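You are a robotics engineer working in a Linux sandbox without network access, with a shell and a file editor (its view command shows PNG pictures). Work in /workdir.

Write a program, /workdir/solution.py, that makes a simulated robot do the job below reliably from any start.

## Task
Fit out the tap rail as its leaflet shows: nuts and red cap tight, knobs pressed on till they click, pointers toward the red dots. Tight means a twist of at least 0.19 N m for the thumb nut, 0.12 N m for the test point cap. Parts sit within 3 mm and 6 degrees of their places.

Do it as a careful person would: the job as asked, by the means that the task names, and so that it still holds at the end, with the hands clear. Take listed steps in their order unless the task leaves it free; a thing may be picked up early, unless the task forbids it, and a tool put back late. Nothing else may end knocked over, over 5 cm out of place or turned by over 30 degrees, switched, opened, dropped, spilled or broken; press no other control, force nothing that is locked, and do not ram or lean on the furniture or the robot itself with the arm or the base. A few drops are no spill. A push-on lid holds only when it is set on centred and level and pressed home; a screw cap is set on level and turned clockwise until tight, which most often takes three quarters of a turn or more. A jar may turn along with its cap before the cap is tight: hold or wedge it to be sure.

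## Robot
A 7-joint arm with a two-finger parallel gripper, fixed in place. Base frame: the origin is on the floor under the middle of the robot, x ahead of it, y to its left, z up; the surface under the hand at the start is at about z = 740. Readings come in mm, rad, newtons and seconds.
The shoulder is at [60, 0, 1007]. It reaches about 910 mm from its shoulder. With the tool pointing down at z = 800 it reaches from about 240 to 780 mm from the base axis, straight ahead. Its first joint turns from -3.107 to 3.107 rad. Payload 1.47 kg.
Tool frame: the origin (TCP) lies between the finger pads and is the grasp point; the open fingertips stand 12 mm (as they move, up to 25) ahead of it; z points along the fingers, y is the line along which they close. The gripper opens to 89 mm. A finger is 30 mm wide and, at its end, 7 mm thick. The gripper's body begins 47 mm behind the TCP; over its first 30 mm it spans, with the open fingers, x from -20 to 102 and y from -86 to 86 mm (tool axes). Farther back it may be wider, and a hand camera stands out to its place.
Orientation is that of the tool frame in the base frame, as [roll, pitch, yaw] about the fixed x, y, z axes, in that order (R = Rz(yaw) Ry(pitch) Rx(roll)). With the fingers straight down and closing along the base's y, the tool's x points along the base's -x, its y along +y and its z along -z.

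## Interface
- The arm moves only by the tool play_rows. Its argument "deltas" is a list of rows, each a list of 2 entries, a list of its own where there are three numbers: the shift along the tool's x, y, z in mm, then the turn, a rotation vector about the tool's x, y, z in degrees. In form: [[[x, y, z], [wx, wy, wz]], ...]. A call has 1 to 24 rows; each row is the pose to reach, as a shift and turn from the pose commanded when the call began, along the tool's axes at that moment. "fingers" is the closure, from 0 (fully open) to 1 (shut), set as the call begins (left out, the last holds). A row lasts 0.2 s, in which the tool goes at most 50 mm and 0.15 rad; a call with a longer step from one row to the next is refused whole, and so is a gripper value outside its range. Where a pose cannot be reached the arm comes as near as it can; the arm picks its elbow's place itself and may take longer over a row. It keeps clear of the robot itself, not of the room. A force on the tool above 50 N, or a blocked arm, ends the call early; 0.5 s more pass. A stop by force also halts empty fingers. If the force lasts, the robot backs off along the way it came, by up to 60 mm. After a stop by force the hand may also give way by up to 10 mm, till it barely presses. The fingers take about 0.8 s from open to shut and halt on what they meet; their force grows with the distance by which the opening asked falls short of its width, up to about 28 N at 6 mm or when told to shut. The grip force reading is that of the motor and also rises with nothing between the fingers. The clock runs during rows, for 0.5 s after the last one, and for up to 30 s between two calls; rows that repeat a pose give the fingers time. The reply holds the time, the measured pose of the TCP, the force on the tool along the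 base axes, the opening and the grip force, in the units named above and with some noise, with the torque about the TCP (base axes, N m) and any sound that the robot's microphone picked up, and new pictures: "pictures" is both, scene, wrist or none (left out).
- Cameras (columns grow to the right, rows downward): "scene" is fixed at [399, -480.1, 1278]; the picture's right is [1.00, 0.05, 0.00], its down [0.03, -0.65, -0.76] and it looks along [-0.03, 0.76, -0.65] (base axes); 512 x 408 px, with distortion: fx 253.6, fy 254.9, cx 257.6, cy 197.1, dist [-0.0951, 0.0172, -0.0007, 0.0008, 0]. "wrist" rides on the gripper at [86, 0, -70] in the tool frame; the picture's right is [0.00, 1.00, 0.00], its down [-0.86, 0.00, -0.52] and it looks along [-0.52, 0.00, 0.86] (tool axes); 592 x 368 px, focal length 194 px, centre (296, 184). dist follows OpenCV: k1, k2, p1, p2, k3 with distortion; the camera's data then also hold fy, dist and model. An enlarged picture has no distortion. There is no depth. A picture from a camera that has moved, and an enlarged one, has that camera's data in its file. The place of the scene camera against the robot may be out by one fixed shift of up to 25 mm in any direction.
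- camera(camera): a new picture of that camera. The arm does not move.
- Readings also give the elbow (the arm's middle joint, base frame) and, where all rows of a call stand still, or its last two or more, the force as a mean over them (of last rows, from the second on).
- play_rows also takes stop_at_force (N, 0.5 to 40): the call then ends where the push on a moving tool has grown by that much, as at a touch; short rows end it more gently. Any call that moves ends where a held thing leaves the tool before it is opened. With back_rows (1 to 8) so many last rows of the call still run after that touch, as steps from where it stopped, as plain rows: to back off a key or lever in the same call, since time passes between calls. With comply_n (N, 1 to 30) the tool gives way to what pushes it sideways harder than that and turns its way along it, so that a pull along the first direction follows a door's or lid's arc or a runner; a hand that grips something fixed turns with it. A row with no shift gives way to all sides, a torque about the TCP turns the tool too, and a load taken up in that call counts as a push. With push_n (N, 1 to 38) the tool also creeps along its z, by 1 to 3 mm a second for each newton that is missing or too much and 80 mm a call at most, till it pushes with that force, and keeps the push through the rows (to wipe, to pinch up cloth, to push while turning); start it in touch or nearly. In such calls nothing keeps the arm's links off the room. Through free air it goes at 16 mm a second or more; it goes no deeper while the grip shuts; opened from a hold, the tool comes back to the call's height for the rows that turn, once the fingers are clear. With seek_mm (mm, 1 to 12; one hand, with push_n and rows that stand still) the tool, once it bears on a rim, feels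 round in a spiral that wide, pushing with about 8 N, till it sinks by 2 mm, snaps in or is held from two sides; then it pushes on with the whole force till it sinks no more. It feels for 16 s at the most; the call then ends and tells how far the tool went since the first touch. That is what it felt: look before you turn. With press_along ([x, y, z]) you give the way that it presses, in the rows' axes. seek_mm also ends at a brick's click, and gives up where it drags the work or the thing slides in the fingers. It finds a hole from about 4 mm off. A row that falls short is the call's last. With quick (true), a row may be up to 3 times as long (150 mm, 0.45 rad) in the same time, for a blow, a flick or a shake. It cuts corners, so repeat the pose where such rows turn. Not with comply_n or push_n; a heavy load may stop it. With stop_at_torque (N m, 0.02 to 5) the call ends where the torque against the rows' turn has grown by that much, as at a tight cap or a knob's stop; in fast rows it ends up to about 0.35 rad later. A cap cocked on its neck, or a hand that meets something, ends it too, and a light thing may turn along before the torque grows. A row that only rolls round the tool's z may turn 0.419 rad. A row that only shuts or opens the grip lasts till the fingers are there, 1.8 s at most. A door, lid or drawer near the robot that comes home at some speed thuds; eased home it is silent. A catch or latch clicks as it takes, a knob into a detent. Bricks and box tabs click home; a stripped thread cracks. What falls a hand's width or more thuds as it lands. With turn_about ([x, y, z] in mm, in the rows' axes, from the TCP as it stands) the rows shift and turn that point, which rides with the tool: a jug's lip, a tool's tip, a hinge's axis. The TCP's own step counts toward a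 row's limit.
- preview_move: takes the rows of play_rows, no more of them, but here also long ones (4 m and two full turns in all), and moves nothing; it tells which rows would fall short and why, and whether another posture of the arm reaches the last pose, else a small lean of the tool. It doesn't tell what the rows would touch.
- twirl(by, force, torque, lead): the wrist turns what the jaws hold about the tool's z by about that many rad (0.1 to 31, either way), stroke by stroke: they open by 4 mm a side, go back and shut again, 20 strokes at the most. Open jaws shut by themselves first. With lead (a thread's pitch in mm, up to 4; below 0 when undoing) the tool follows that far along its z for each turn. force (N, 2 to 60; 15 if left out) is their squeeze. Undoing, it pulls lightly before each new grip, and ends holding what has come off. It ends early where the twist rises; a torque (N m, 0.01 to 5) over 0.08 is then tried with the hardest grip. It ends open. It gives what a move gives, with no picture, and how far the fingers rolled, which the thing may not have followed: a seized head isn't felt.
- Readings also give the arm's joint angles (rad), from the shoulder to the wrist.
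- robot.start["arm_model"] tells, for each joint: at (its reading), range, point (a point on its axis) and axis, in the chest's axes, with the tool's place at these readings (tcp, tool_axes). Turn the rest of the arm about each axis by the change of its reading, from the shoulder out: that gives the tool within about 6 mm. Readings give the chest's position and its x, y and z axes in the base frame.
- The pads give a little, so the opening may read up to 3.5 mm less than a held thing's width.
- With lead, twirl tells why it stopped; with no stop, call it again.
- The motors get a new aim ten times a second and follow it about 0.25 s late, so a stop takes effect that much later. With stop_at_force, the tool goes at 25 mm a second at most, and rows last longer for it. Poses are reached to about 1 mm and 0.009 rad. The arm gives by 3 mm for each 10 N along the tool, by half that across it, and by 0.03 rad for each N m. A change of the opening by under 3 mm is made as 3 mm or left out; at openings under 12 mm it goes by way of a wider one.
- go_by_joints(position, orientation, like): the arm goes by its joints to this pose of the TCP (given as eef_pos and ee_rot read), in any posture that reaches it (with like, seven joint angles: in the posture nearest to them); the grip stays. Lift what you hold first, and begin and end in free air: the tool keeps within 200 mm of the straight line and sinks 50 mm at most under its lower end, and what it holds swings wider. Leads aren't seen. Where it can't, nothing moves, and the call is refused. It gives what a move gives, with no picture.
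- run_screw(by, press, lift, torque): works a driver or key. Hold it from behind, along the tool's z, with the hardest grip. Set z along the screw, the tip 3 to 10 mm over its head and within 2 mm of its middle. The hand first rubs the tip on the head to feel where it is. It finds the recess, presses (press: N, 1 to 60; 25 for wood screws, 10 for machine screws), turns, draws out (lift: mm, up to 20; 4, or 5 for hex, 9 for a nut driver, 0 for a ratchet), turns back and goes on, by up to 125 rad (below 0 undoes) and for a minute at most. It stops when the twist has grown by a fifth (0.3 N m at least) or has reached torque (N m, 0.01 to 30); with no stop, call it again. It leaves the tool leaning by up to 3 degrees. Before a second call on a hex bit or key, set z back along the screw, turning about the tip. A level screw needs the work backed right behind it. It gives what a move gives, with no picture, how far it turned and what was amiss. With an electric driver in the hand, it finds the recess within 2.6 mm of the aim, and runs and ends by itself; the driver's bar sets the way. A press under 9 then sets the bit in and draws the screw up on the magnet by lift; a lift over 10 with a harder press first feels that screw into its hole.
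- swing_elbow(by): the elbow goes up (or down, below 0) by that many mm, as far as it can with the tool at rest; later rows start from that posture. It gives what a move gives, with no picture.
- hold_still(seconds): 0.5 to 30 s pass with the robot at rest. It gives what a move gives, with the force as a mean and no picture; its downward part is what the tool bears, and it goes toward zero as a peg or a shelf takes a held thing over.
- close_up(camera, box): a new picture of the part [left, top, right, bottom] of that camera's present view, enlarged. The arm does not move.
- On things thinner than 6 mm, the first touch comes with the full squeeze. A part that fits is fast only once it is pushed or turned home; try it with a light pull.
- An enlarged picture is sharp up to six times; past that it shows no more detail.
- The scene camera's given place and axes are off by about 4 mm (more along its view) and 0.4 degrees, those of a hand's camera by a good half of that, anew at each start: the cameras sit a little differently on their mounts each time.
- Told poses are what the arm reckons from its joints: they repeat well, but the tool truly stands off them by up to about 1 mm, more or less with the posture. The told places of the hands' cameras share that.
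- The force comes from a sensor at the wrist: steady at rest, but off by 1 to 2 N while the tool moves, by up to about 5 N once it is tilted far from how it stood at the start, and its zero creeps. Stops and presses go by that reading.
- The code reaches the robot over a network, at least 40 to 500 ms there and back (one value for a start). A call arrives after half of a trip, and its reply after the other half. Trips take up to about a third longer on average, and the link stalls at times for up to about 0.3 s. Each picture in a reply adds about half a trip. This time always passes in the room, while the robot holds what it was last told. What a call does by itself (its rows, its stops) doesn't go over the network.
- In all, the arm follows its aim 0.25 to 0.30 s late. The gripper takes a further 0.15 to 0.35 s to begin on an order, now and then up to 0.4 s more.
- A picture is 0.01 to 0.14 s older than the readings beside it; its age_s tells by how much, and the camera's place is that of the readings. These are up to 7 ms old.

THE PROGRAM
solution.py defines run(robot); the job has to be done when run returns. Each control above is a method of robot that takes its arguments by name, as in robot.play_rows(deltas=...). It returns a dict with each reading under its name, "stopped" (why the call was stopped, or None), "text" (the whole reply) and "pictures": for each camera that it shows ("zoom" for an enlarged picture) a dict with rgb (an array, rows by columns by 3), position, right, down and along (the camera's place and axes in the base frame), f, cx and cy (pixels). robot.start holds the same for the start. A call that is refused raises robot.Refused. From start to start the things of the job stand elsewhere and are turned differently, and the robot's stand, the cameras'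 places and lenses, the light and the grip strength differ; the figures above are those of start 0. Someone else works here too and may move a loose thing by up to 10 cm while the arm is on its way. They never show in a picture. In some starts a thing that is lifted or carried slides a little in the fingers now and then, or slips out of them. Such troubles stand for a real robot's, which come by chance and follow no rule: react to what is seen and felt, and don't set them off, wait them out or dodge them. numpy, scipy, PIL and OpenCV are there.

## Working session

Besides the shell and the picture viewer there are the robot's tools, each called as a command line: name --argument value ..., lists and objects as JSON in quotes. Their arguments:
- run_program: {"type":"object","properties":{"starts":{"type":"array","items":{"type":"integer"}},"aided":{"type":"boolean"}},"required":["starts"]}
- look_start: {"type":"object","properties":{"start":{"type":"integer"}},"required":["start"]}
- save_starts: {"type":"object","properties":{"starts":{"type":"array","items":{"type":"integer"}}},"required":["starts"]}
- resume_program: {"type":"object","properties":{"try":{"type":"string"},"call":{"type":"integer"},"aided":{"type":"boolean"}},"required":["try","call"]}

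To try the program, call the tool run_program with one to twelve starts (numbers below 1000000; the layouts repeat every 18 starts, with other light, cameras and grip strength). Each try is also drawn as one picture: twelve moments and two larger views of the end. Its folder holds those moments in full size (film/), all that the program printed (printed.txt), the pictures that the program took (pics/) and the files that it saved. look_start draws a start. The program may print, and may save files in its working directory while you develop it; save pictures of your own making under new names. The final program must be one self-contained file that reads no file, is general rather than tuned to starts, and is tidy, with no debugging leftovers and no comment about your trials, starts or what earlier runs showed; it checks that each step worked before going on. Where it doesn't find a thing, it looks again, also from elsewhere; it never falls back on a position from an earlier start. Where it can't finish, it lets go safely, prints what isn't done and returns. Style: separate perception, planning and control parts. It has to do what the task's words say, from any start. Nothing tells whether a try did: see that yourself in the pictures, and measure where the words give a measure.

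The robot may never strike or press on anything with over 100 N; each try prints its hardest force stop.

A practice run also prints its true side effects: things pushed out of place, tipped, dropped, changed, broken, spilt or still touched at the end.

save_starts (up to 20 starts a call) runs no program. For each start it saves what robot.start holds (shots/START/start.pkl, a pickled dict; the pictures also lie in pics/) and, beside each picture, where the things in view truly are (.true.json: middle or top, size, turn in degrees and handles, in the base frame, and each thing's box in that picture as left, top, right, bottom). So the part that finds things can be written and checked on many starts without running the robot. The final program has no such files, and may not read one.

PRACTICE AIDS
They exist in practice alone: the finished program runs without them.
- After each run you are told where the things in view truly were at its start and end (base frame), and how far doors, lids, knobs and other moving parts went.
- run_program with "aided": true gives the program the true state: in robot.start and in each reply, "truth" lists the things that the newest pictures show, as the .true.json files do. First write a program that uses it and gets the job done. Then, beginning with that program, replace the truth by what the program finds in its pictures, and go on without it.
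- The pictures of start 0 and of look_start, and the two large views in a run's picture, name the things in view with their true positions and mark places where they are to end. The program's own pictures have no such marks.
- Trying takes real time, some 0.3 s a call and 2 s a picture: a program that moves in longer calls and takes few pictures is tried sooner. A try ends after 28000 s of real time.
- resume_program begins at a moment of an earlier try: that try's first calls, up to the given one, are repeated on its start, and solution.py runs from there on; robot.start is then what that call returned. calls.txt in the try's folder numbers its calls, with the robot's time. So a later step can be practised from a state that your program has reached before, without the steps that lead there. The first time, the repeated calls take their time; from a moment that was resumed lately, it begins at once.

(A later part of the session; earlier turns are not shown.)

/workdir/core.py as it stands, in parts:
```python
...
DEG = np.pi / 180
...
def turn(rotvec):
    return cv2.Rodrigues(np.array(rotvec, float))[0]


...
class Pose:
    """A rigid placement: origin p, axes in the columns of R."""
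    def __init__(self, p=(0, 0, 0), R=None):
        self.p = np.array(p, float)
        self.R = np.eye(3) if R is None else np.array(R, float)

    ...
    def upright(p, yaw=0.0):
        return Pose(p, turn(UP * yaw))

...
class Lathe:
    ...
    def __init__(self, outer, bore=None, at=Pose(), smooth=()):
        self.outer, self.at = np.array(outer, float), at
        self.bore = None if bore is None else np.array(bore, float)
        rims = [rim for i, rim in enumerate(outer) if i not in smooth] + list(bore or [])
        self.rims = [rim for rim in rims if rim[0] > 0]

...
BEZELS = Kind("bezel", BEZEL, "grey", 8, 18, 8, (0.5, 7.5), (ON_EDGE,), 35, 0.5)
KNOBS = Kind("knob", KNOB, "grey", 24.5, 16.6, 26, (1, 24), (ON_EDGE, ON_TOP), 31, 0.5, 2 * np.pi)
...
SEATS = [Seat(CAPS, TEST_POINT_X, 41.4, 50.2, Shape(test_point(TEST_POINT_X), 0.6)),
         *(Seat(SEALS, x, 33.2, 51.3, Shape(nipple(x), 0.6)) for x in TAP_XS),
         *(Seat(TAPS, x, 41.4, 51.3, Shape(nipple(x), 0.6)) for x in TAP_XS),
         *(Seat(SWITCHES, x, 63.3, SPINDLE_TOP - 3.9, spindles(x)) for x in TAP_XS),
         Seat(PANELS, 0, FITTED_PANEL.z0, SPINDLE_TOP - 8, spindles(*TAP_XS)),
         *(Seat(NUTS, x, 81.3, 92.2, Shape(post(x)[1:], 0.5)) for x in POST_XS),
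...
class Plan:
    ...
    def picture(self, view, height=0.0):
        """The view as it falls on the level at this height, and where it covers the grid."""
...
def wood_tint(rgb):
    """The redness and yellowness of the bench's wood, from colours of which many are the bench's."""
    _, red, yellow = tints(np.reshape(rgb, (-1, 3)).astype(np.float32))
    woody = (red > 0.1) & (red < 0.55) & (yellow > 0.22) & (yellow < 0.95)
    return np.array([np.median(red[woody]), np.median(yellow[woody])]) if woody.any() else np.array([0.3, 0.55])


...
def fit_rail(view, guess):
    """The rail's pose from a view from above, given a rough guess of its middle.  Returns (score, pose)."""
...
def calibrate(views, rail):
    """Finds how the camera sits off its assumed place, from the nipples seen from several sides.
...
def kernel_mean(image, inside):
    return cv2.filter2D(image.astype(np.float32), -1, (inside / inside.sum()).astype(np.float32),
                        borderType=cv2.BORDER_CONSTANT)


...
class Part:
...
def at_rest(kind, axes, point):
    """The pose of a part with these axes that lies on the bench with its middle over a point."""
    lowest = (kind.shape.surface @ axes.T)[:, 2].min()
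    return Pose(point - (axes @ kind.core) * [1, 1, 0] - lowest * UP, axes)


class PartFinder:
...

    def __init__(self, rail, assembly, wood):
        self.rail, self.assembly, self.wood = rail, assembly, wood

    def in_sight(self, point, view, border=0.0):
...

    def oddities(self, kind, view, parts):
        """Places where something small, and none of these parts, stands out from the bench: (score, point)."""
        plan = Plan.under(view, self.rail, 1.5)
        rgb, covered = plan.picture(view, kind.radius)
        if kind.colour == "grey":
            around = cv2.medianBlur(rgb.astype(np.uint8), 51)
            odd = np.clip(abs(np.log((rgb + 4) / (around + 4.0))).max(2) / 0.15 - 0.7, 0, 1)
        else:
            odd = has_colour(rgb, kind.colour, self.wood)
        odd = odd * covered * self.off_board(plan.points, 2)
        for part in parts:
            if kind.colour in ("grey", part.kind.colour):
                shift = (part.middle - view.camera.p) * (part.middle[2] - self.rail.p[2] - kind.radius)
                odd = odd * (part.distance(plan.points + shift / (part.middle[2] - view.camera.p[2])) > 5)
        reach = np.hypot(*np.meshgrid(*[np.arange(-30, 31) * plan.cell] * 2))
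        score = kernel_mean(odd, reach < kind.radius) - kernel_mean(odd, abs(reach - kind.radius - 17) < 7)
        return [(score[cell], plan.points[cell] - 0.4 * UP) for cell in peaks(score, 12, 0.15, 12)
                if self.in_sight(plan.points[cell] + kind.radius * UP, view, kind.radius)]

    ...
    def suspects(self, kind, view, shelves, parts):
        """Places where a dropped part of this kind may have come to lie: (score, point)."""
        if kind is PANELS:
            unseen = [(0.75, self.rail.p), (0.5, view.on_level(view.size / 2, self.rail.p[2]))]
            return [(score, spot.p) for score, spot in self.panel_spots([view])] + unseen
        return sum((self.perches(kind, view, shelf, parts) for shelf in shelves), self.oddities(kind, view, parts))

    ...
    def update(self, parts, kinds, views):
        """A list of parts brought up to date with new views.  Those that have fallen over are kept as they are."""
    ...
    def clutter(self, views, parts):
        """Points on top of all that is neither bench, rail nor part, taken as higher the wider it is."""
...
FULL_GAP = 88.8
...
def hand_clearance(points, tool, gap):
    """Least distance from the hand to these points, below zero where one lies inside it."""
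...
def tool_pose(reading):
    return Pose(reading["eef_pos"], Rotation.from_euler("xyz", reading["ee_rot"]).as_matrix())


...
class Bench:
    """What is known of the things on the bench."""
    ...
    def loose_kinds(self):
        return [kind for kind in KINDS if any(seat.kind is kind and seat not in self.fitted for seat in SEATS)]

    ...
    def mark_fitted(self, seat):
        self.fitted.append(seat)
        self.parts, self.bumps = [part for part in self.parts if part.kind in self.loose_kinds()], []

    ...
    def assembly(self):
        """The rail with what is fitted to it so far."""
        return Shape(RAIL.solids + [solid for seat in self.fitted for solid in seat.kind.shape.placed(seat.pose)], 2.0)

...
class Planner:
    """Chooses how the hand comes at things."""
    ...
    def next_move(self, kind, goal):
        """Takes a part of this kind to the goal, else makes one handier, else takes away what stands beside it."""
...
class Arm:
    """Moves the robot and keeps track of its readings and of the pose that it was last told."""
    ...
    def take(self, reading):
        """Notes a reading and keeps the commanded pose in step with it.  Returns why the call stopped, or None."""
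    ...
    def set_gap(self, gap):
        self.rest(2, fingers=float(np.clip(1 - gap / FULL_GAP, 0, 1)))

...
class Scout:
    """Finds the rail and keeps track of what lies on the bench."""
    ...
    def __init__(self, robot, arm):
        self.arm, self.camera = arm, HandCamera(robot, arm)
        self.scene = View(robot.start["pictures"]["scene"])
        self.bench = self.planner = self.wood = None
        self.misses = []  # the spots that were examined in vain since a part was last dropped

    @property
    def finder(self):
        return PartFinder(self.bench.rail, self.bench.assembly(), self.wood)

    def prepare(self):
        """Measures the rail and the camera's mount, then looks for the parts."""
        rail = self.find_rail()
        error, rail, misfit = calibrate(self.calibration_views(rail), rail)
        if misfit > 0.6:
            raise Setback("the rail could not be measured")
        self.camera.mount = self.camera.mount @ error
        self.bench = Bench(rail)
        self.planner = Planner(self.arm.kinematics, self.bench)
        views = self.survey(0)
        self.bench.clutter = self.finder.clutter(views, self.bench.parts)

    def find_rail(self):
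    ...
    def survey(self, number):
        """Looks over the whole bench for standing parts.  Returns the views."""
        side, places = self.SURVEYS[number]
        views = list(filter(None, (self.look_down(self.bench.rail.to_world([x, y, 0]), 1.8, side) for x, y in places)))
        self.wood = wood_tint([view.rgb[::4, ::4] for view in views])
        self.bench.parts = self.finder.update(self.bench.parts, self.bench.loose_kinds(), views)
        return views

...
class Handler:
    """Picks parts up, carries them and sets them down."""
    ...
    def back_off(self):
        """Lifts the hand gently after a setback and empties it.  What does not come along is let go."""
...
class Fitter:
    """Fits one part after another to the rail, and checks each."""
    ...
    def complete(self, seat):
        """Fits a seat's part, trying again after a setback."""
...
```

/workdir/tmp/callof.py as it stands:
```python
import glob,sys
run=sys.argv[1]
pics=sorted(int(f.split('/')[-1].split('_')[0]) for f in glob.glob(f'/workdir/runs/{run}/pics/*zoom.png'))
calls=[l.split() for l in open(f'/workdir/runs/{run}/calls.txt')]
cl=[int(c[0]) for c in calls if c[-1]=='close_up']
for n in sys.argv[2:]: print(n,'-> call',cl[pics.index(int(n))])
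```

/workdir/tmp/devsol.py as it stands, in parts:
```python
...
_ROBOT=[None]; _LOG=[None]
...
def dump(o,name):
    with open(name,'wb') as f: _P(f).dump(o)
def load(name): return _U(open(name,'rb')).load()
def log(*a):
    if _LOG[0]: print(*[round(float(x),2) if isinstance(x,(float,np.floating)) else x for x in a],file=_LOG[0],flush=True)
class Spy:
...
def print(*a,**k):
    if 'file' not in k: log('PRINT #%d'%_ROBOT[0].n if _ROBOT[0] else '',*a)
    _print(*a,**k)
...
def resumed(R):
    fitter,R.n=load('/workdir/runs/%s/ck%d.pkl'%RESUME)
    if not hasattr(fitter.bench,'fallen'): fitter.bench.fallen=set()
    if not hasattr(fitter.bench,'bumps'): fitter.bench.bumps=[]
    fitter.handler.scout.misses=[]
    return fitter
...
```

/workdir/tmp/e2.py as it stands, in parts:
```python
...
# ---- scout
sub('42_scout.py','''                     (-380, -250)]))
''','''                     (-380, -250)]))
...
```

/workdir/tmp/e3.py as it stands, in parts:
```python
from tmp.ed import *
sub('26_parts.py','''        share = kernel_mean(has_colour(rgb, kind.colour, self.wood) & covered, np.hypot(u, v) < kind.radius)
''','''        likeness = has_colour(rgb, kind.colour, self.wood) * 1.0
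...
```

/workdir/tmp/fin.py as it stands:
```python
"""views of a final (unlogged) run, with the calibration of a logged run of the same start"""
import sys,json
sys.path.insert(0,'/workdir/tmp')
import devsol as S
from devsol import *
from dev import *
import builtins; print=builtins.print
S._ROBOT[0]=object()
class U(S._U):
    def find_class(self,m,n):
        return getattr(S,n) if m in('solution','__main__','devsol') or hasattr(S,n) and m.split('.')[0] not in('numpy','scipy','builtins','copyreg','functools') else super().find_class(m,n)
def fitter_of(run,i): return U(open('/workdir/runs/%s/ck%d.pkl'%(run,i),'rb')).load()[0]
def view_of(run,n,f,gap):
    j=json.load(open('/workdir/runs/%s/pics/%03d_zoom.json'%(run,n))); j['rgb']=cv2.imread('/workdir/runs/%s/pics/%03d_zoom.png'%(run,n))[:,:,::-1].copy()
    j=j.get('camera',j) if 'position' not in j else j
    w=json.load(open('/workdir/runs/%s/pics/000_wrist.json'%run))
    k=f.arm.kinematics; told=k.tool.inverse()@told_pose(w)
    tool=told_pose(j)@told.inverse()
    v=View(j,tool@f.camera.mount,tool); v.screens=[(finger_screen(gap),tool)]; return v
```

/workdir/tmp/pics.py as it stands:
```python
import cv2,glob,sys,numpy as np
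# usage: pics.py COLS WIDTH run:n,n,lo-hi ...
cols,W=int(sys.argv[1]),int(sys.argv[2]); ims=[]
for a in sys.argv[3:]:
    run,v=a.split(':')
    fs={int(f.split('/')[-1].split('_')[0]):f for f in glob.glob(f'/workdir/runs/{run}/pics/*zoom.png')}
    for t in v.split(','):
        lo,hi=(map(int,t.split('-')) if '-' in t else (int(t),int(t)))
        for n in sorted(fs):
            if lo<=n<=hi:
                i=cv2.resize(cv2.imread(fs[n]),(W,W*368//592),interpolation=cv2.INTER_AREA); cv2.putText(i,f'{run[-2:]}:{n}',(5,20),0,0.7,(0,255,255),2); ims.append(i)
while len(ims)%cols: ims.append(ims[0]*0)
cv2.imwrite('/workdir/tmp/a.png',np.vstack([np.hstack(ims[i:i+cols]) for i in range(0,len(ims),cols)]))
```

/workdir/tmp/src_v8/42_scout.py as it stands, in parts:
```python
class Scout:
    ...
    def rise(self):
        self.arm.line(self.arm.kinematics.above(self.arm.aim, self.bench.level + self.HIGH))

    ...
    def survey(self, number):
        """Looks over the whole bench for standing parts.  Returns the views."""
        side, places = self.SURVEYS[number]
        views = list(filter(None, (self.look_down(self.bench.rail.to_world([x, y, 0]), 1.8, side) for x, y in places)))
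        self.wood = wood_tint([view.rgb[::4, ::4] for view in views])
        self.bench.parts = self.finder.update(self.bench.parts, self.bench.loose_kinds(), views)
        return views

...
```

View /workdir/runs/084_start109/film.png

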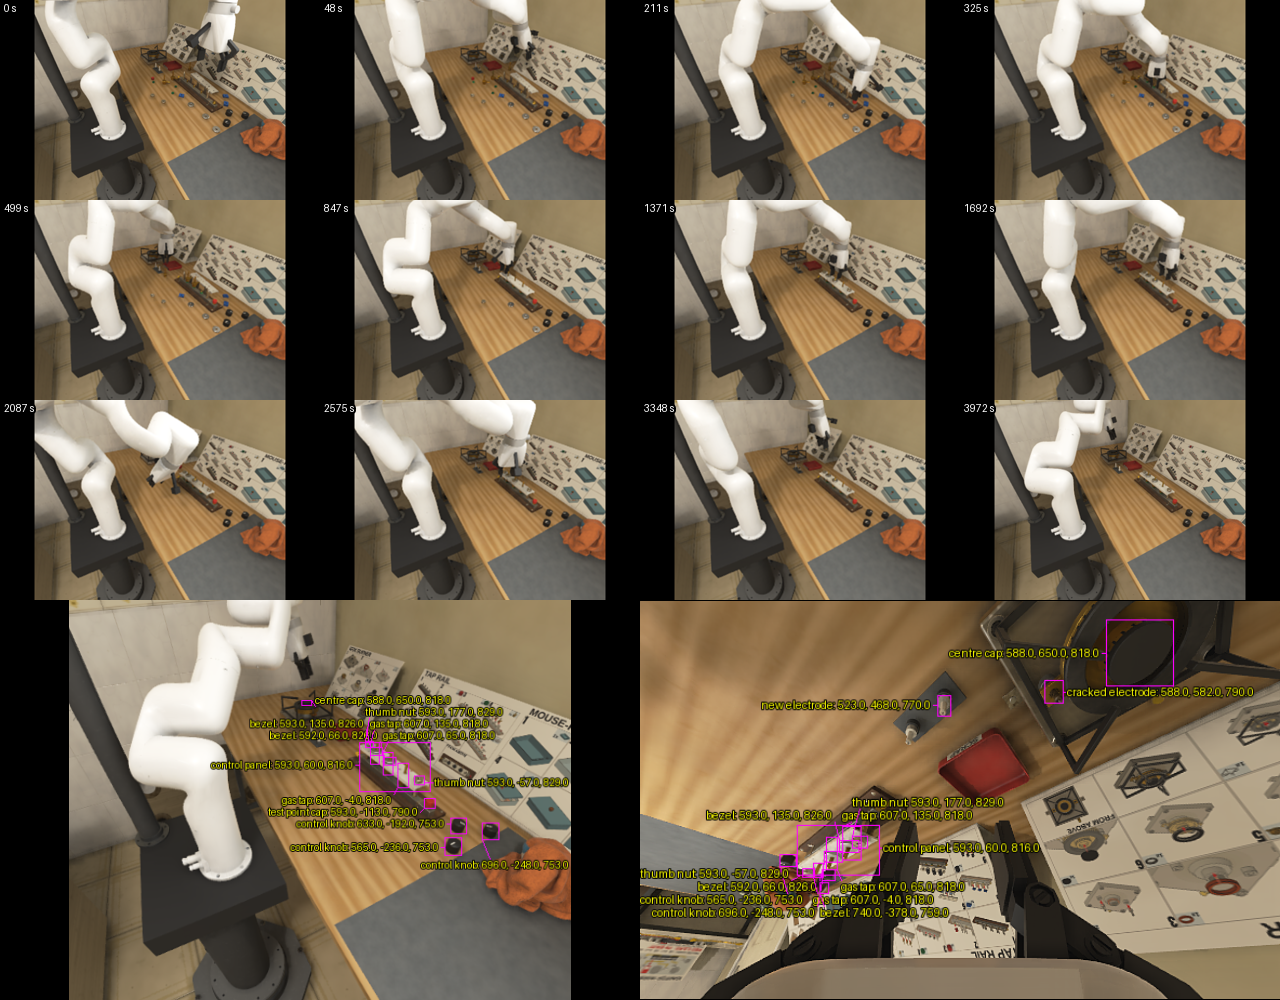

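```bash
cd /workdir; cat tmp/hidden.py; cat > tmp/t23.py <<'EOF'
import glob,json,cv2,numpy as np,sys
run='084_start109'; P=np.array([740,-378,759.])
tiles=[]; seen=[]
for f in sorted(glob.glob(f'/workdir/runs/{run}/pics/*zoom.json'),key=lambda f:int(f.split('/')[-1].split('_')[0])):
    n=int(f.split('/')[-1].split('_')[0]); j=json.load(open(f)); j=j if 'position' in j else j['camera']
    d=P-j['position']; z=d@j['along']
    if z<20: continue
    u,v=j['cx']+j['f']*(d@j['right'])/z, j['cy']+j['f']*(d@j['down'])/z
    if 5<u<587 and 5<v<363: seen.append((n,u,v,j['f']/z,f))
print([s[0] for s in seen])
for n,u,v,s,f in seen[:18]:
    im=cv2.imread(f[:-4]+'png'); r=70*s
    M=np.array([[130/r,0,130-130/r*u],[0,130/r,130-130/r*v]])
    t=cv2.warpAffine(im,M,(260,260),flags=cv2.INTER_CUBIC); cv2.putText(t,str(n),(5,20),0,0.7,(0,255,255),2); cv2.circle(t,(130,130),48,(255,0,255),1); tiles.append(t)
while len(tiles)%6: tiles.append(tiles[0]*0)
cv2.imwrite('/workdir/tmp/a.png',np.vstack([np.hstack(tiles[i:i+6]) for i in range(0,len(tiles),6)]))
EOF
./py tmp/t23.py
```

```text
import cv2,glob,json,sys,numpy as np
# usage: hidden.py run  start:x,y,yaw ...   (rail origin and heading)
def pics(run):
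    out=[]
    for f in sorted(glob.glob(f'/workdir/runs/{run}/pics/*zoom.json'),key=lambda f:int(f.split('/')[-1].split('_')[0])):
        out.append((int(f.split('/')[-1].split('_')[0]),f[:-4]+'png',json.load(open(f))))
    return out
def proj(j,p):
    d=np.array(p)-j['position']; z=d@j['along']
    return np.array([j['cx']+j['f']*(d@j['right'])/z,j['cy']+j['f']*(d@j['down'])/z]),z
rows=[]
for a in sys.argv[2:]:
    s,v=a.split(':'); x,y,yaw=map(float,v.split(',')); ex=np.array([np.cos(np.radians(yaw)),np.sin(np.radians(yaw)),0])
    P=pics(f'{sys.argv[1]}_start{s}'); row=[]
    for z,test in ((41,lambda b,g,r:(g>r*1.25)&(g>b*1.05)),(76,lambda b,g,r:(b>r*1.4))):
        for t in (-70,0,70):
            p=np.array([x,y,740+z])+t*ex; best=None
            for n,f,j in P:
                uv,d=proj(j,p)
                if 40<d<175 and abs(uv-[j['cx'],j['cy']]).min()>-1:
                    im=cv2.imread(f); h,w=im.shape[:2]
                    if abs(uv[0]-w/2)<0.06*w and abs(uv[1]-h/2)<0.06*h:
                        r=int(j['f']*24/d); u,vv=uv.astype(int)
                        c=cv2.getRectSubPix(im,(2*r,2*r),(float(u),float(vv)))
                        if test(*np.moveaxis(c.astype(float)+8,-1,0)).mean()>0.04: best=(n,c)
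            c=cv2.resize(best[1],(150,150),interpolation=cv2.INTER_AREA) if best else np.zeros((150,150,3),np.uint8)
            cv2.putText(c,f'{s}:{best[0] if best else "-"}',(2,14),0,0.5,(0,255,255),1); row.append(c)
    rows.append(np.hstack(row))
if len(rows)%2: rows.append(rows[0]*0)
n=len(rows)//2
cv2.imwrite('/workdir/tmp/a.png',np.hstack([np.vstack(rows[:n]),np.zeros((150*n,12,3),np.uint8),np.vstack(rows[n:])]))
[48, 713, 791, 887, 972, 1067, 1088, 1091, 1149, 1239, 1321, 1416, 1504, 1598, 1629, 1632, 1635, 1680, 1775, 1855, 1946, 2007, 2010, 2014, 2027]
```

View /workdir/tmp/a.png

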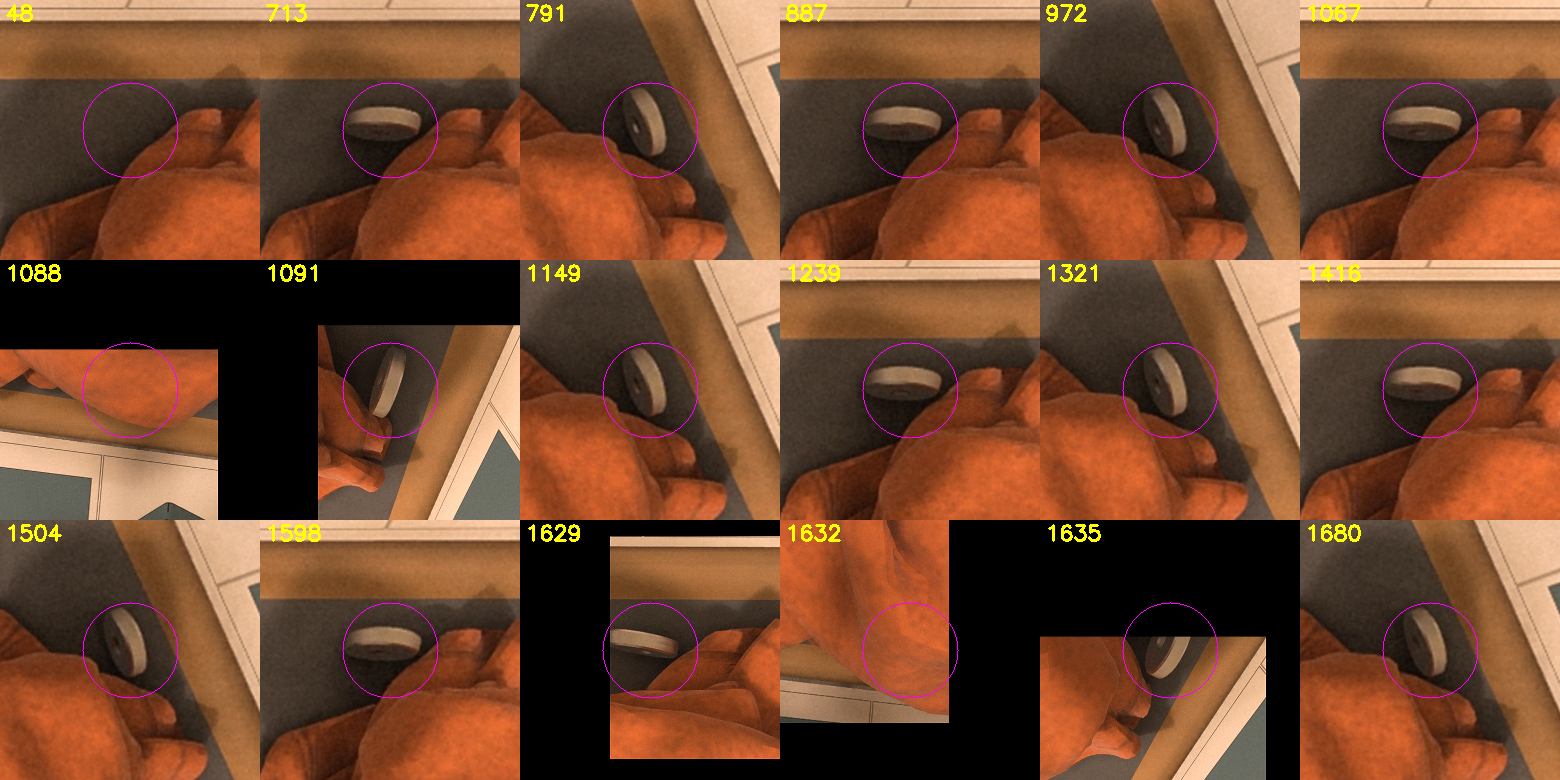

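```bash
cd /workdir; ./py tmp/hidden.py 084 104:643,15,-90 108:593,15,-90 110:165,-543,180 111:593,115,-90 112:115,-543,180 113:165,-543,180 114:643,15,-90 115:593,15,-90 116:593,65,-90 117:593,65,-90 118:593,115,-90; cp tmp/a.png tmp/b.png
python3 - <<'EOF'
import glob,cv2,numpy as np
t=[]
for s in (108,111):
    im=cv2.imread(f'/workdir/runs/084_start{s}/film.png'); t.append(im[600:])
cv2.imwrite('/workdir/tmp/c.png',np.vstack(t))
EOF
```

```text
(no output)
```

View /workdir/tmp/b.png

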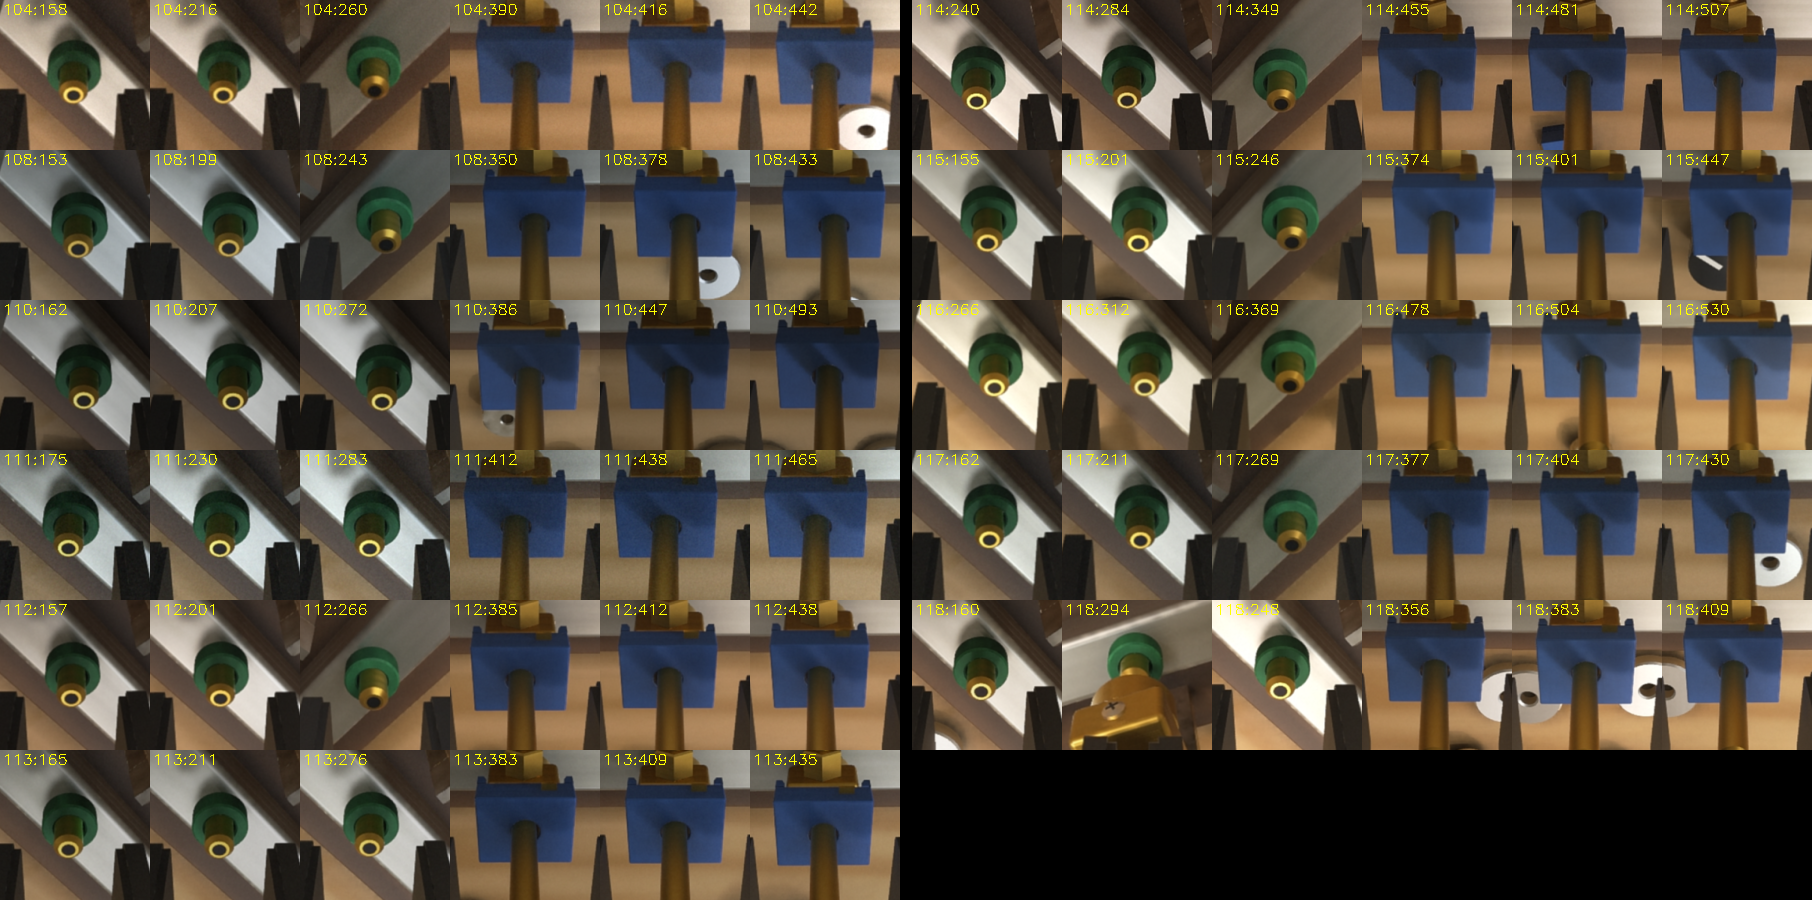

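View /workdir/tmp/c.png

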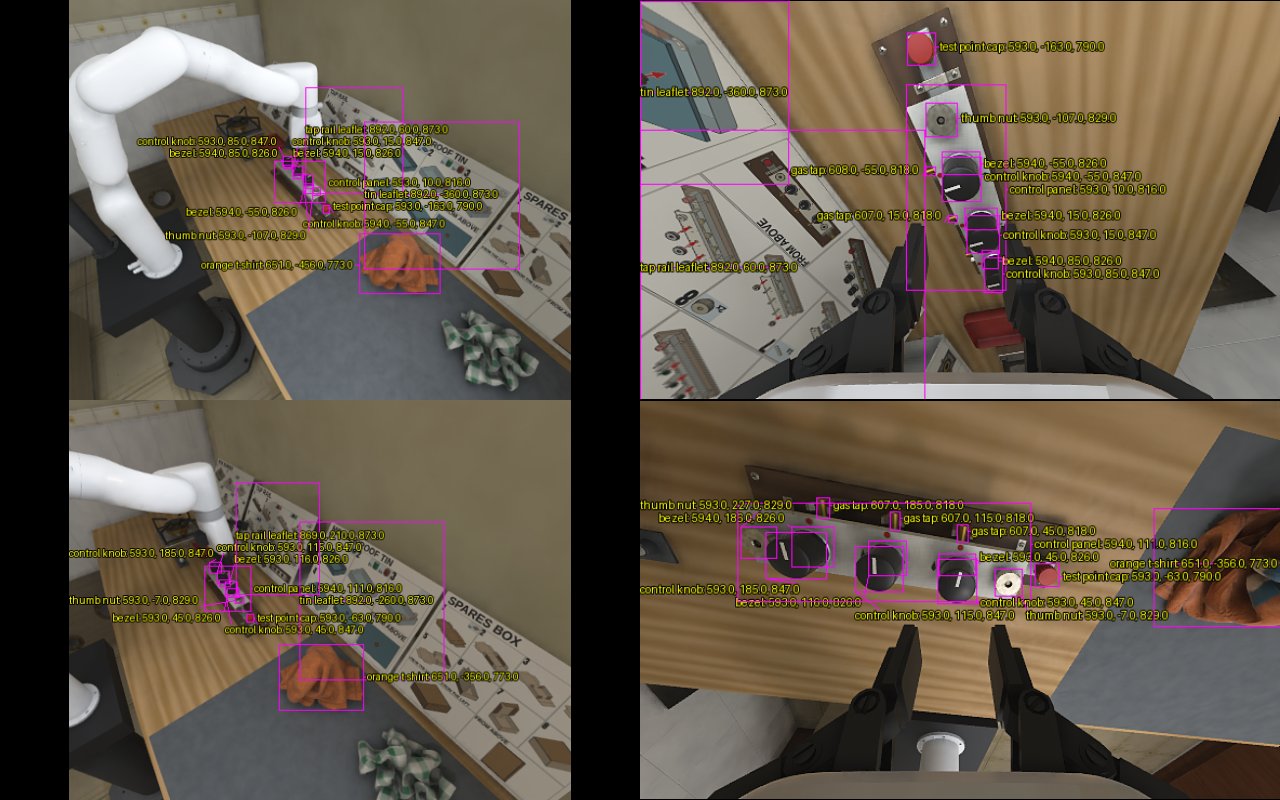

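```bash
cd /workdir; sed -n 1,95p src/20_view.py; grep -n "def calibrate" -A32 src/24_rail.py
```

```text
# =============================================================================
# Perception
# =============================================================================


def told_pose(picture):
    axes = np.c_[picture["right"], picture["down"], picture["along"]]
    return Pose(picture["position"], Rotation.from_matrix(axes).as_matrix())


class View:
    """A picture with the pose of its camera (x right, y down, z along the view).

    screens lists the shapes, with their poses, that stand in front of what is looked for.
    """

    def __init__(self, picture, camera=None, tool=None):
        self.rgb = np.asarray(picture["rgb"])
        self.camera, self.tool = camera or told_pose(picture), tool
        self.f = picture["f"]
        self.centre = np.array([picture["cx"], picture["cy"]]) - 0.5
        self.size = np.array(self.rgb.shape[1::-1])
        self.screens = []

    def project(self, points):
        local = self.camera.to_local(points)
        return self.centre + self.f * local[..., :2] / np.maximum(local[..., 2:], 1.0)

    def shows(self, pixels, border=3):
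        return ((pixels > border) & (pixels < self.size - 1 - border)).all(-1)

    def on_level(self, pixels, z):
        """Where the rays through these pixels meet the level z."""
        flat = (np.asarray(pixels, float) - self.centre) / self.f
        rays = np.concatenate([flat, np.ones(flat.shape[:-1] + (1,))], -1) @ self.camera.R.T
        return self.camera.p + rays * (z - self.camera.p[2]) / np.minimum(rays[..., 2:], -1e-3)

    def colours(self, points):
        return sample(self.smooth, self.project(points))

    @cached_property
    def smooth(self):
        return cv2.GaussianBlur(self.rgb.astype(np.float32), (0, 0), 1.2)

    @cached_property
    def edges(self):
        return EdgeMap(self.rgb)


def sample(image, pixels):
    """Bilinear samples of an image at pixels of any shape."""
    shape = pixels.shape[:-1]
    flat = pixels.reshape(-1, 2).astype(np.float32)
    padded = np.resize(flat, (-(-len(flat) // 1024) * 1024, 2)).reshape(-1, 1024, 2)
    values = cv2.remap(image, padded, None, cv2.INTER_LINEAR, borderMode=cv2.BORDER_REPLICATE)
    return values.reshape((-1,) + image.shape[2:])[:len(flat)].reshape(shape + image.shape[2:])


class EdgeMap:
    """Colour gradients of a picture, in units of its grain."""

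    BINS = 12
    CLEAR = 4.0

    def __init__(self, rgb):
        image = cv2.GaussianBlur(np.sqrt(rgb.astype(np.float32) + 6), (0, 0), 1.1)
        self.gx = cv2.Sobel(image, cv2.CV_32F, 1, 0)
        self.gy = cv2.Sobel(image, cv2.CV_32F, 0, 1)
        grain = np.percentile(np.sqrt((self.gx ** 2 + self.gy ** 2).sum(2)), 40) + 0.1
        self.gx /= grain
        self.gy /= grain
        self._maps = {}

    def strength(self, across, along):
        """0 to 1: how clearly a gradient marks an edge that runs the expected way."""
        clear = np.maximum(across - 2 * along, 0)
        return clear / (clear + self.CLEAR ** 2)

    def crossings(self, pixels, normals, reach, keep=5):
        """The edges met along each normal: their offsets in pixels and their strengths."""
        offsets = np.arange(-reach - 1, reach + 1.1, 0.5)
        tangents = np.c_[-normals[:, 1], normals[:, 0]]
        line = pixels[:, None] + normals[:, None] * offsets[:, None]
        strip = line[:, :, None] + tangents[:, None, None] * np.array([-2.0, 0, 2])[:, None]
        gx, gy = sample(self.gx, strip).mean(2), sample(self.gy, strip).mean(2)
        nx, ny = normals[:, 0, None, None], normals[:, 1, None, None]
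        across = ((gx * nx + gy * ny) ** 2).sum(2)
        along = ((gy * nx - gx * ny) ** 2).sum(2)
        before, here, after = across[:, :-2], across[:, 1:-1], across[:, 2:]
        weight = self.strength(here, along[:, 1:-1]) * ((here > before) & (here >= after))
        where = offsets[1:-1] + 0.25 * (after - before) / np.maximum(2 * here - before - after, 1e-6)
        best = np.argsort(-weight, 1)[:, :keep]
        return np.take_along_axis(where, best, 1), np.take_along_axis(weight, best, 1)

    def by_direction(self, blur):
84:def calibrate(views, rail):
85-    """Finds how the camera sits off its assumed place, from the nipples seen from several sides.
86-
87-    Returns the camera's error, the rail's pose and the misfit that is left (mm).
88-    """
89-    sightings = []
90-    for view in views:
91-        across = view.camera.R
92-        results = search([view], RAIL, [rail], grid(across[:, 0], across[:, 1], 12, 1.0))
93-        if not results:
94-            continue
95-        _, seen = refine([view], RAIL, results[0][1], np.array([2, 2, 3, 0.005, 0.005, 0.01]), across, blur=4)
96-        for x in TAP_XS:
97-            tip = np.array([x, 0, 51.3])
98-            if view.shows(view.project(seen.to_world(tip)), 25):
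99-                score, pose = refine([view], Shape(nipple(x), 0.6), seen, np.array([1, 1, 0, 0, 0, 0]), across)
100-                if score > 0.35:
101-                    sightings.append((view, tip, view.project(pose.to_world(tip))))
102-    if len(sightings) < 8:
103-        return Pose(), rail, np.inf
104-    spread = np.array([2.5] * 3 + [0.005] * 3 + [10, 10, 10, 0.001, 0.001, 0.05])
105-
106-    def unpack(values):
107-        v = values * spread
108-        return Pose(v[:3], turn(v[3:6])), Pose(rail.p + v[6:9], turn(v[9:]) @ rail.R)
109-
110-    def misfits(values):
111-        error, pose = unpack(values)
112-        gaps = []
113-        for view, tip, pixel in sightings:
114-            local = (view.camera @ error).to_local(pose.to_world(tip))
115-            gaps.append(local[:2] - (pixel - view.centre) / view.f * local[2])
116-        return np.r_[np.ravel(gaps) / 0.2, values]
```

save_starts --starts '[109]'

```text
shots/109: start.pkl, pics/000_scene.true.json, pics/000_wrist.true.json
```

```bash
cd /workdir; cat > tmp/t24.py <<'EOF'
import glob,json,cv2,numpy as np
run='084_start108'; P=np.array([593,127,829.]); seen=[]
for f in sorted(glob.glob(f'/workdir/runs/{run}/pics/*zoom.json'),key=lambda f:int(f.split('/')[-1].split('_')[0])):
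    n=int(f.split('/')[-1].split('_')[0]); j=json.load(open(f)); d=P-j['position']; z=d@j['along']
    u,v=j['cx']+j['f']*(d@j['right'])/z, j['cy']+j['f']*(d@j['down'])/z
    if z>20 and 60<u<530 and 50<v<300: seen.append(n)
print(','.join(map(str,seen[-3:])))
EOF
./py tmp/pics.py 3 400 084_start108:$(./py tmp/t24.py)
```

```text
(no output)
```

View /workdir/tmp/a.png

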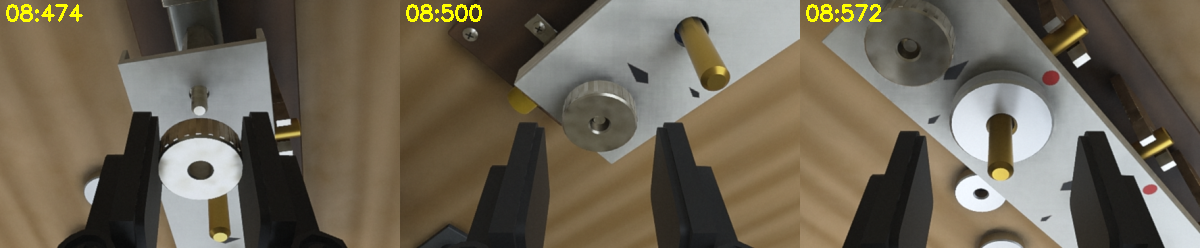

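```bash
cd /workdir; grep -n "^class Plan:" -A36 core.py; for n in $(ls runs/084_start109/pics | grep zoom.png | cut -d_ -f1 | sort -n | head -18); do python3 tmp/callof.py 084_start109 $((10#$n)); done | tr '\n' ';'; python3 tmp/callof.py 084_start109 713 791; ls runs/084_start109/pics | grep zoom.png | cut -d_ -f1 | sort -n | awk '$1>670 && $1<810' | tr '\n' ' '
```

```text
576:class Plan:
577-    """A square grid of cells over the bench, in the axes of a pose."""
578-
579-    def __init__(self, frame, xs, ys, cell):
580-        self.frame, self.cell = frame, cell
581-        x, y = np.meshgrid(np.arange(*xs, cell), np.arange(*ys, cell))
582-        self.points = frame.to_world(np.stack([x, y, np.zeros_like(x)], -1))
583-
584-    @staticmethod
585-    def under(view, frame, cell):
586-        """The grid over the piece of bench that a view shows."""
587-        middle = frame.to_local(view.on_level(view.size / 2, frame.p[2]))
588-        corners = frame.to_local(view.on_level(view.size * np.array([(0, 0), (1, 0), (0, 1), (1, 1)]), frame.p[2]))
589-        low, high = np.maximum(corners.min(0), middle - 380), np.minimum(corners.max(0), middle + 380)
590-        return Plan(frame, (low[0], high[0]), (low[1], high[1]), cell)
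591-
592-    def picture(self, view, height=0.0):
593-        """The view as it falls on the level at this height, and where it covers the grid."""
594-        points = self.points + UP * height
595-        pixels = view.project(points)
596-        covered = view.shows(pixels) & (view.camera.to_local(points)[..., 2] > 10)
597-        fine = self.cell * view.f / abs(view.camera.p[2] - points[0, 0, 2])
598-        smooth = cv2.GaussianBlur(view.rgb.astype(np.float32), (0, 0), max(0.6, 0.35 * fine))
599-        return sample(smooth, pixels), covered
600-
601-
602-def tints(rgb):
603-    """Log brightness, redness (red over green) and yellowness (green over blue)."""
604-    red, green, blue = np.moveaxis(np.log(rgb + 4.0), -1, 0)
605-    return (red + green + blue) / 3, red - green, green - blue
606-
607-
608-def wood_tint(rgb):
609-    """The redness and yellowness of the bench's wood, from colours of which many are the bench's."""
610-    _, red, yellow = tints(np.reshape(rgb, (-1, 3)).astype(np.float32))
611-    woody = (red > 0.1) & (red < 0.55) & (yellow > 0.22) & (yellow < 0.95)
612-    return np.array([np.median(red[woody]), np.median(yellow[woody])]) if woody.any() else np.array([0.3, 0.55])
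4 -> call 3;8 -> call 6;11 -> call 9;15 -> call 12;18 -> call 15;22 -> call 18;26 -> call 21;29 -> call 24;33 -> call 27;36 -> call 30;41 -> call 34;45 -> call 37;48 -> call 40;52 -> call 43;55 -> call 46;59 -> call 49;65 -> call 54;69 -> call 57;713 -> call 663
791 -> call 739
671 674 678 681 688 691 700 703 707 710 713 716 719 722 725 728 731 734 737 740 743 747 750 753 757 760 763 766 769 772 775 778 781 784 788 791 794 797 800 803 806 809 
```

```bash
cd /workdir; cat > tmp/e.py <<'EOF'
from tmp.ed import *
sub('26_parts.py','''    def __init__(self, rail, assembly, wood):
        self.rail, self.assembly, self.wood = rail, assembly, wood
''','''    def __init__(self, rail, assembly, wood, first_views):
        self.rail, self.assembly, self.wood, self.first_views = rail, assembly, wood, first_views
''')
sub('26_parts.py','''    def oddities(self, kind, view, parts):
        """Places where something small, and none of these parts, stands out from the bench: (score, point)."""
''','''    def changes(self, view, plan, height):
        """The cells in which a view differs from one that was taken from the same place before the work began."""
        for first in self.first_views:
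            if np.linalg.norm(first.camera.p - view.camera.p) < 3:
                (now, shown), (then, shown_then) = plan.picture(view, height), plan.picture(first, height)
                ratio = np.log((now + 4) / (then + 4))
                return shown_then & (abs(ratio - np.median(ratio[shown], 0)).max(2) > 0.25)
        return False

    def oddities(self, kind, view, parts):
        """Places where something small, and none of these parts, stands out from the bench: (score, point).

        What was not there at first counts the most.
        """
''')
sub('26_parts.py','''        score = kernel_mean(odd, reach < kind.radius) - kernel_mean(odd, abs(reach - kind.radius - 17) < 7)
''','''        inside, around = reach < kind.radius, abs(reach - kind.radius - 17) < 7
        score = np.max([kernel_mean(weight, inside) - kernel_mean(weight, around)
                        for weight in (odd, 3 * odd * self.changes(view, plan, kind.radius))], 0)
''')
sub('42_scout.py','''        self.misses = []  # the spots that were examined in vain since a part was last dropped
''','''        self.first_views = []  # of the bench before the work began
        self.misses = []       # the spots that were examined in vain since a part was last dropped
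''')
sub('42_scout.py','self.bench.assembly(), self.wood)','self.bench.assembly(), self.wood, self.first_views)')
sub('42_scout.py','''        views = self.survey(0)
        self.bench.clutter = self.finder.clutter(views, self.bench.parts)
''','''        self.first_views = self.survey(0)
        self.bench.clutter = self.finder.clutter(self.first_views, self.bench.parts)
''')
EOF
./py tmp/e.py; ./mkcore; awk 'length>120' core.py
sed -i "s/^    fitter.handler.scout.misses=\[\]/    fitter.handler.scout.misses=[]\n    if not hasattr(fitter.handler.scout,'first_views'): fitter.handler.scout.first_views=[]/" devrun.py
cat core.py devrun.py > tmp/devsol.py
cat > tmp/rebuild.py <<'EOF'
"""state of an unlogged run after prepare(), from its pictures"""
from fin import *
import pickle,glob,types
def zooms(run): return sorted(int(f.split('/')[-1].split('_')[0]) for f in glob.glob(f'/workdir/runs/{run}/pics/*zoom.png'))
def rebuild(run,rail,ncal=9,first=1):
    robot=types.SimpleNamespace(start=pickle.load(open('/workdir/shots/%s/start.pkl'%run.split('start')[1],'rb')))
    sc=Scout(robot,Arm(robot)); sc.scene=None; S._ROBOT[0]=robot
    g=types.SimpleNamespace(arm=sc.arm,camera=sc.camera); Z=zooms(run)
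    _,rail=fit_rail(view_of(run,Z[first-1],g,88.8),rail)
    err,rail,mis=calibrate([view_of(run,n,g,88.8) for n in Z[first:first+ncal]],rail)
    sc.camera.mount=sc.camera.mount@err; sc.bench=Bench(rail); sc.planner=Planner(sc.arm.kinematics,sc.bench)
    views=[view_of(run,n,g,88.8) for n in Z[first+ncal:first+ncal+6]]
    for v in views: v.screens.append((sc.bench.assembly(),rail))
    sc.wood=wood_tint([v.rgb[::4,::4] for v in views]); sc.bench.parts=sc.finder.update([],sc.bench.loose_kinds(),views)
    sc.first_views=views; sc.bench.clutter=sc.finder.clutter(views,sc.bench.parts)
    print(run,'rail',rail.p,'misfit',round(mis,2),len(sc.bench.parts),'parts')
    return Fitter(Handler(sc))
EOF
cat > tmp/t25.py <<'EOF'
from rebuild import *
import time
run='084_start109'
f=rebuild(run,Pose.upright([593,65,740],-90*DEG)); b=f.bench; sc=f.handler.scout
for s in SEATS[:15]: b.mark_fitted(s)
b.parts=[p for p in b.parts if p.kind is KNOBS]; b.fallen.add(BEZELS)
S.dump((f,0),'/workdir/tmp/ck109.pkl')
views=[view_of(run,n,f,43.6) for n in (707,710,713,716,719,722)]
for v in views: v.screens.append((b.assembly(),b.rail))
for name,fv in (('old',[]),('new',sc.first_views)):
    keep=sc.first_views; sc.first_views=fv
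    o=sorted(((s,p) for v in views for s,p in sc.finder.suspects(BEZELS,v,b.shelves,b.parts)),key=lambda x:-x[0])
    print(name,len(o),[(round(float(s),2),p[:2].round().tolist()) for s,p in o[:8]]); sc.first_views=keep
part=Part(BEZELS,at_rest(BEZELS,turn([0,90*DEG,0]),np.array([740,-378,b.level])),0.7,True); b.parts.append(part)
for k in range(3):
    t=time.time(); m=f.planner.next_move(BEZELS,b.rail@SEATS[15].pose)
    print(m and (round(m.grip.width,1),m.take.p,m.take.R[:,2],m.take.R[:,1],'goal tilt',m.goal.tilt/DEG,'clutter',hand_clearance(b.clutter,m.take,m.grip.width+m.grip.room)),round(time.time()-t))
    if not m: break
    b.bumps.append(m.take)
EOF
timeout 550 ./py tmp/t25.py
```

```text
084_start109 rail [593.39  65.79 740.76] misfit 0.1 19 parts
old 59 [(0.84, [799.0, 134.0]), (0.84, [793.0, -157.0]), (0.78, [798.0, -9.0]), (0.78, [803.0, 310.0]), (0.77, [526.0, 396.0]), (0.75, [519.0, 394.0]), (0.75, [287.0, -140.0]), (0.75, [799.0, 557.0])]
new 54 [(2.63, [269.0, -19.0]), (2.53, [275.0, 160.0]), (2.44, [287.0, -140.0]), (2.38, [732.0, -372.0]), (2.35, [290.0, 440.0]), (2.35, [539.0, -140.0]), (2.34, [282.0, -298.0]), (2.34, [537.0, -300.0])]
(np.float64(8.1), array([ 735.82, -365.15,  793.7 ]), array([ 0.21, -0.25, -0.94]), array([-0.98, -0.05, -0.2 ]), 'goal tilt', np.float64(90.0), 'clutter', np.float64(-3.9583671636246027)) 5
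(np.float64(8.1), array([ 735.82, -367.08,  794.22]), array([ 0.21, -0.25, -0.94]), array([0.98, 0.05, 0.2 ]), 'goal tilt', np.float64(90.0), 'clutter', np.float64(-3.600297713899245)) 5
(np.float64(37.2), array([ 731.13, -375.68,  775.55]), array([ 0.25, -0.07, -0.97]), array([-0.26, -0.97,  0.  ]), 'goal tilt', np.float64(90.0), 'clutter', np.float64(-7.967732115732957)) 5
```

```bash
cd /workdir; cat > tmp/e.py <<'EOF'
from tmp.ed import *
sub('42_scout.py','''        side, places = self.SURVEYS[number]
''','''        side, places = self.SURVEYS[number]
        self.rise()
        self.arm.set_gap(FULL_GAP)
''')
EOF
./py tmp/e.py; python3 tmp/callof.py 084_start109 700 703 707; mkdir -p runs/rebuilt109; cp tmp/ck109.pkl runs/rebuilt109/ck15.pkl
cat > exp.py <<'EOF'

def run(robot):
    R=_ROBOT[0]=Spy(robot); _LOG[0]=open('log.txt','w'); _T0[0]=_time.time()
    globals()['RESUME']=('rebuilt109',15); f=resumed(R); f.arm.aim=tool_pose(robot.start); f.arm.take(robot.start)
    try:
        f.ATTEMPTS=4
        f.complete(SEATS[15])
    except Setback as e: print('Stopped',e)
    f.handler.back_off(); f.handler.scout.rise()
EOF
./mkexp; sed -n 648,657p runs/084_start109/calls.txt
```

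```text
700 -> call 650
703 -> call 653
707 -> call 657
648 1369.7 s play_rows
649 1370.5 s play_rows
650 1370.6 s close_up
651 1372.6 s play_rows
652 1373.8 s play_rows
653 1373.8 s close_up
654 1375.0 s play_rows
655 1377.4 s go_by_joints
656 1379.0 s play_rows
657 1379.0 s close_up
```

resume_program --try "084_start109" --call 653

```text
start 109: the program ran to its end; ended at 2678 s after 703 calls; force stops 0; side effects: none; picture: runs/086_start109/film.png
truly, at the start (base frame, mm): tap seal middle [413.0, 285.0, 744.0], turned -92.0 degrees; gas tap middle [483.0, 227.0, 776.0], turned -131.0 degrees; spark switch middle [738.0, -76.0, 746.0], turned 146.0 degrees; bezel middle [499.0, -33.0, 744.0], turned -5.0 degrees; tap seal middle [465.0, 111.0, 744.0], turned -131.0 degrees; gas tap middle [749.0, 308.0, 776.0], turned 142.0 degrees; spark switch middle [496.0, 59.0, 746.0], turned 133.0 degrees; bezel middle [496.0, -235.0, 744.0], turned 122.0 degrees; tap seal middle [522.0, 163.0, 744.0], turned 145.0 degrees; gas tap middle [562.0, 243.0, 776.0], turned -150.0 degrees; spark switch middle [683.0, -128.0, 746.0], turned 40.0 degrees; bezel middle [510.0, -145.0, 744.0], turned -92.0 degrees; control panel middle [725.0, 116.0, 745.0], turned -98.0 degrees; control knob middle [565.0, -236.0, 753.0], turned 90.0 degrees; control knob middle [633.0, -192.0, 753.0], turned -166.0 degrees; control knob middle [696.0, -248.0, 753.0], turned 41.0 degrees
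truly, at the end (base frame, mm): gas tap middle [607.0, 65.0, 818.0], turned -90.0 degrees; bezel middle [592.0, 66.0, 826.0], turned 146.0 degrees; gas tap middle [607.0, -4.0, 818.0], turned -90.0 degrees; bezel middle [740.0, -378.0, 759.0], turned 82.0 degrees; gas tap middle [607.0, 135.0, 818.0], turned -90.0 degrees; bezel middle [593.0, 135.0, 826.0], turned -23.0 degrees; control panel middle [593.0, 60.0, 816.0], turned -90.0 degrees; control knob middle [565.0, -236.0, 753.0], turned 90.0 degrees; control knob middle [633.0, -192.0, 753.0], turned -166.0 degrees; control knob middle [696.0, -248.0, 753.0], turned 41.0 degrees; thumb nut middle [593.0, -57.0, 829.0], turned -146.0 degrees; thumb nut middle [593.0, 177.0, 829.0], turned -168.0 degrees; test point cap middle [593.0, -113.0, 790.0], turned 88.0 degrees; new electrode middle [523.0, 468.0, 770.0], turned 90.0 degrees; new electrode middle [523.0, 402.0, 770.0], turned 90.0 degrees; electrode stand middle [523.0, 435.0, 748.0], turned -90.0 degrees
bezel at x = 70 on the rail: no bezel was found
bezel at x = 70 on the rail: no bezel was found
bezel at x = 70 on the rail: no bezel was found
bezel at x = 70 on the rail: no bezel was found
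Stopped the bezel at x = 70 on the rail could not be fitted
```

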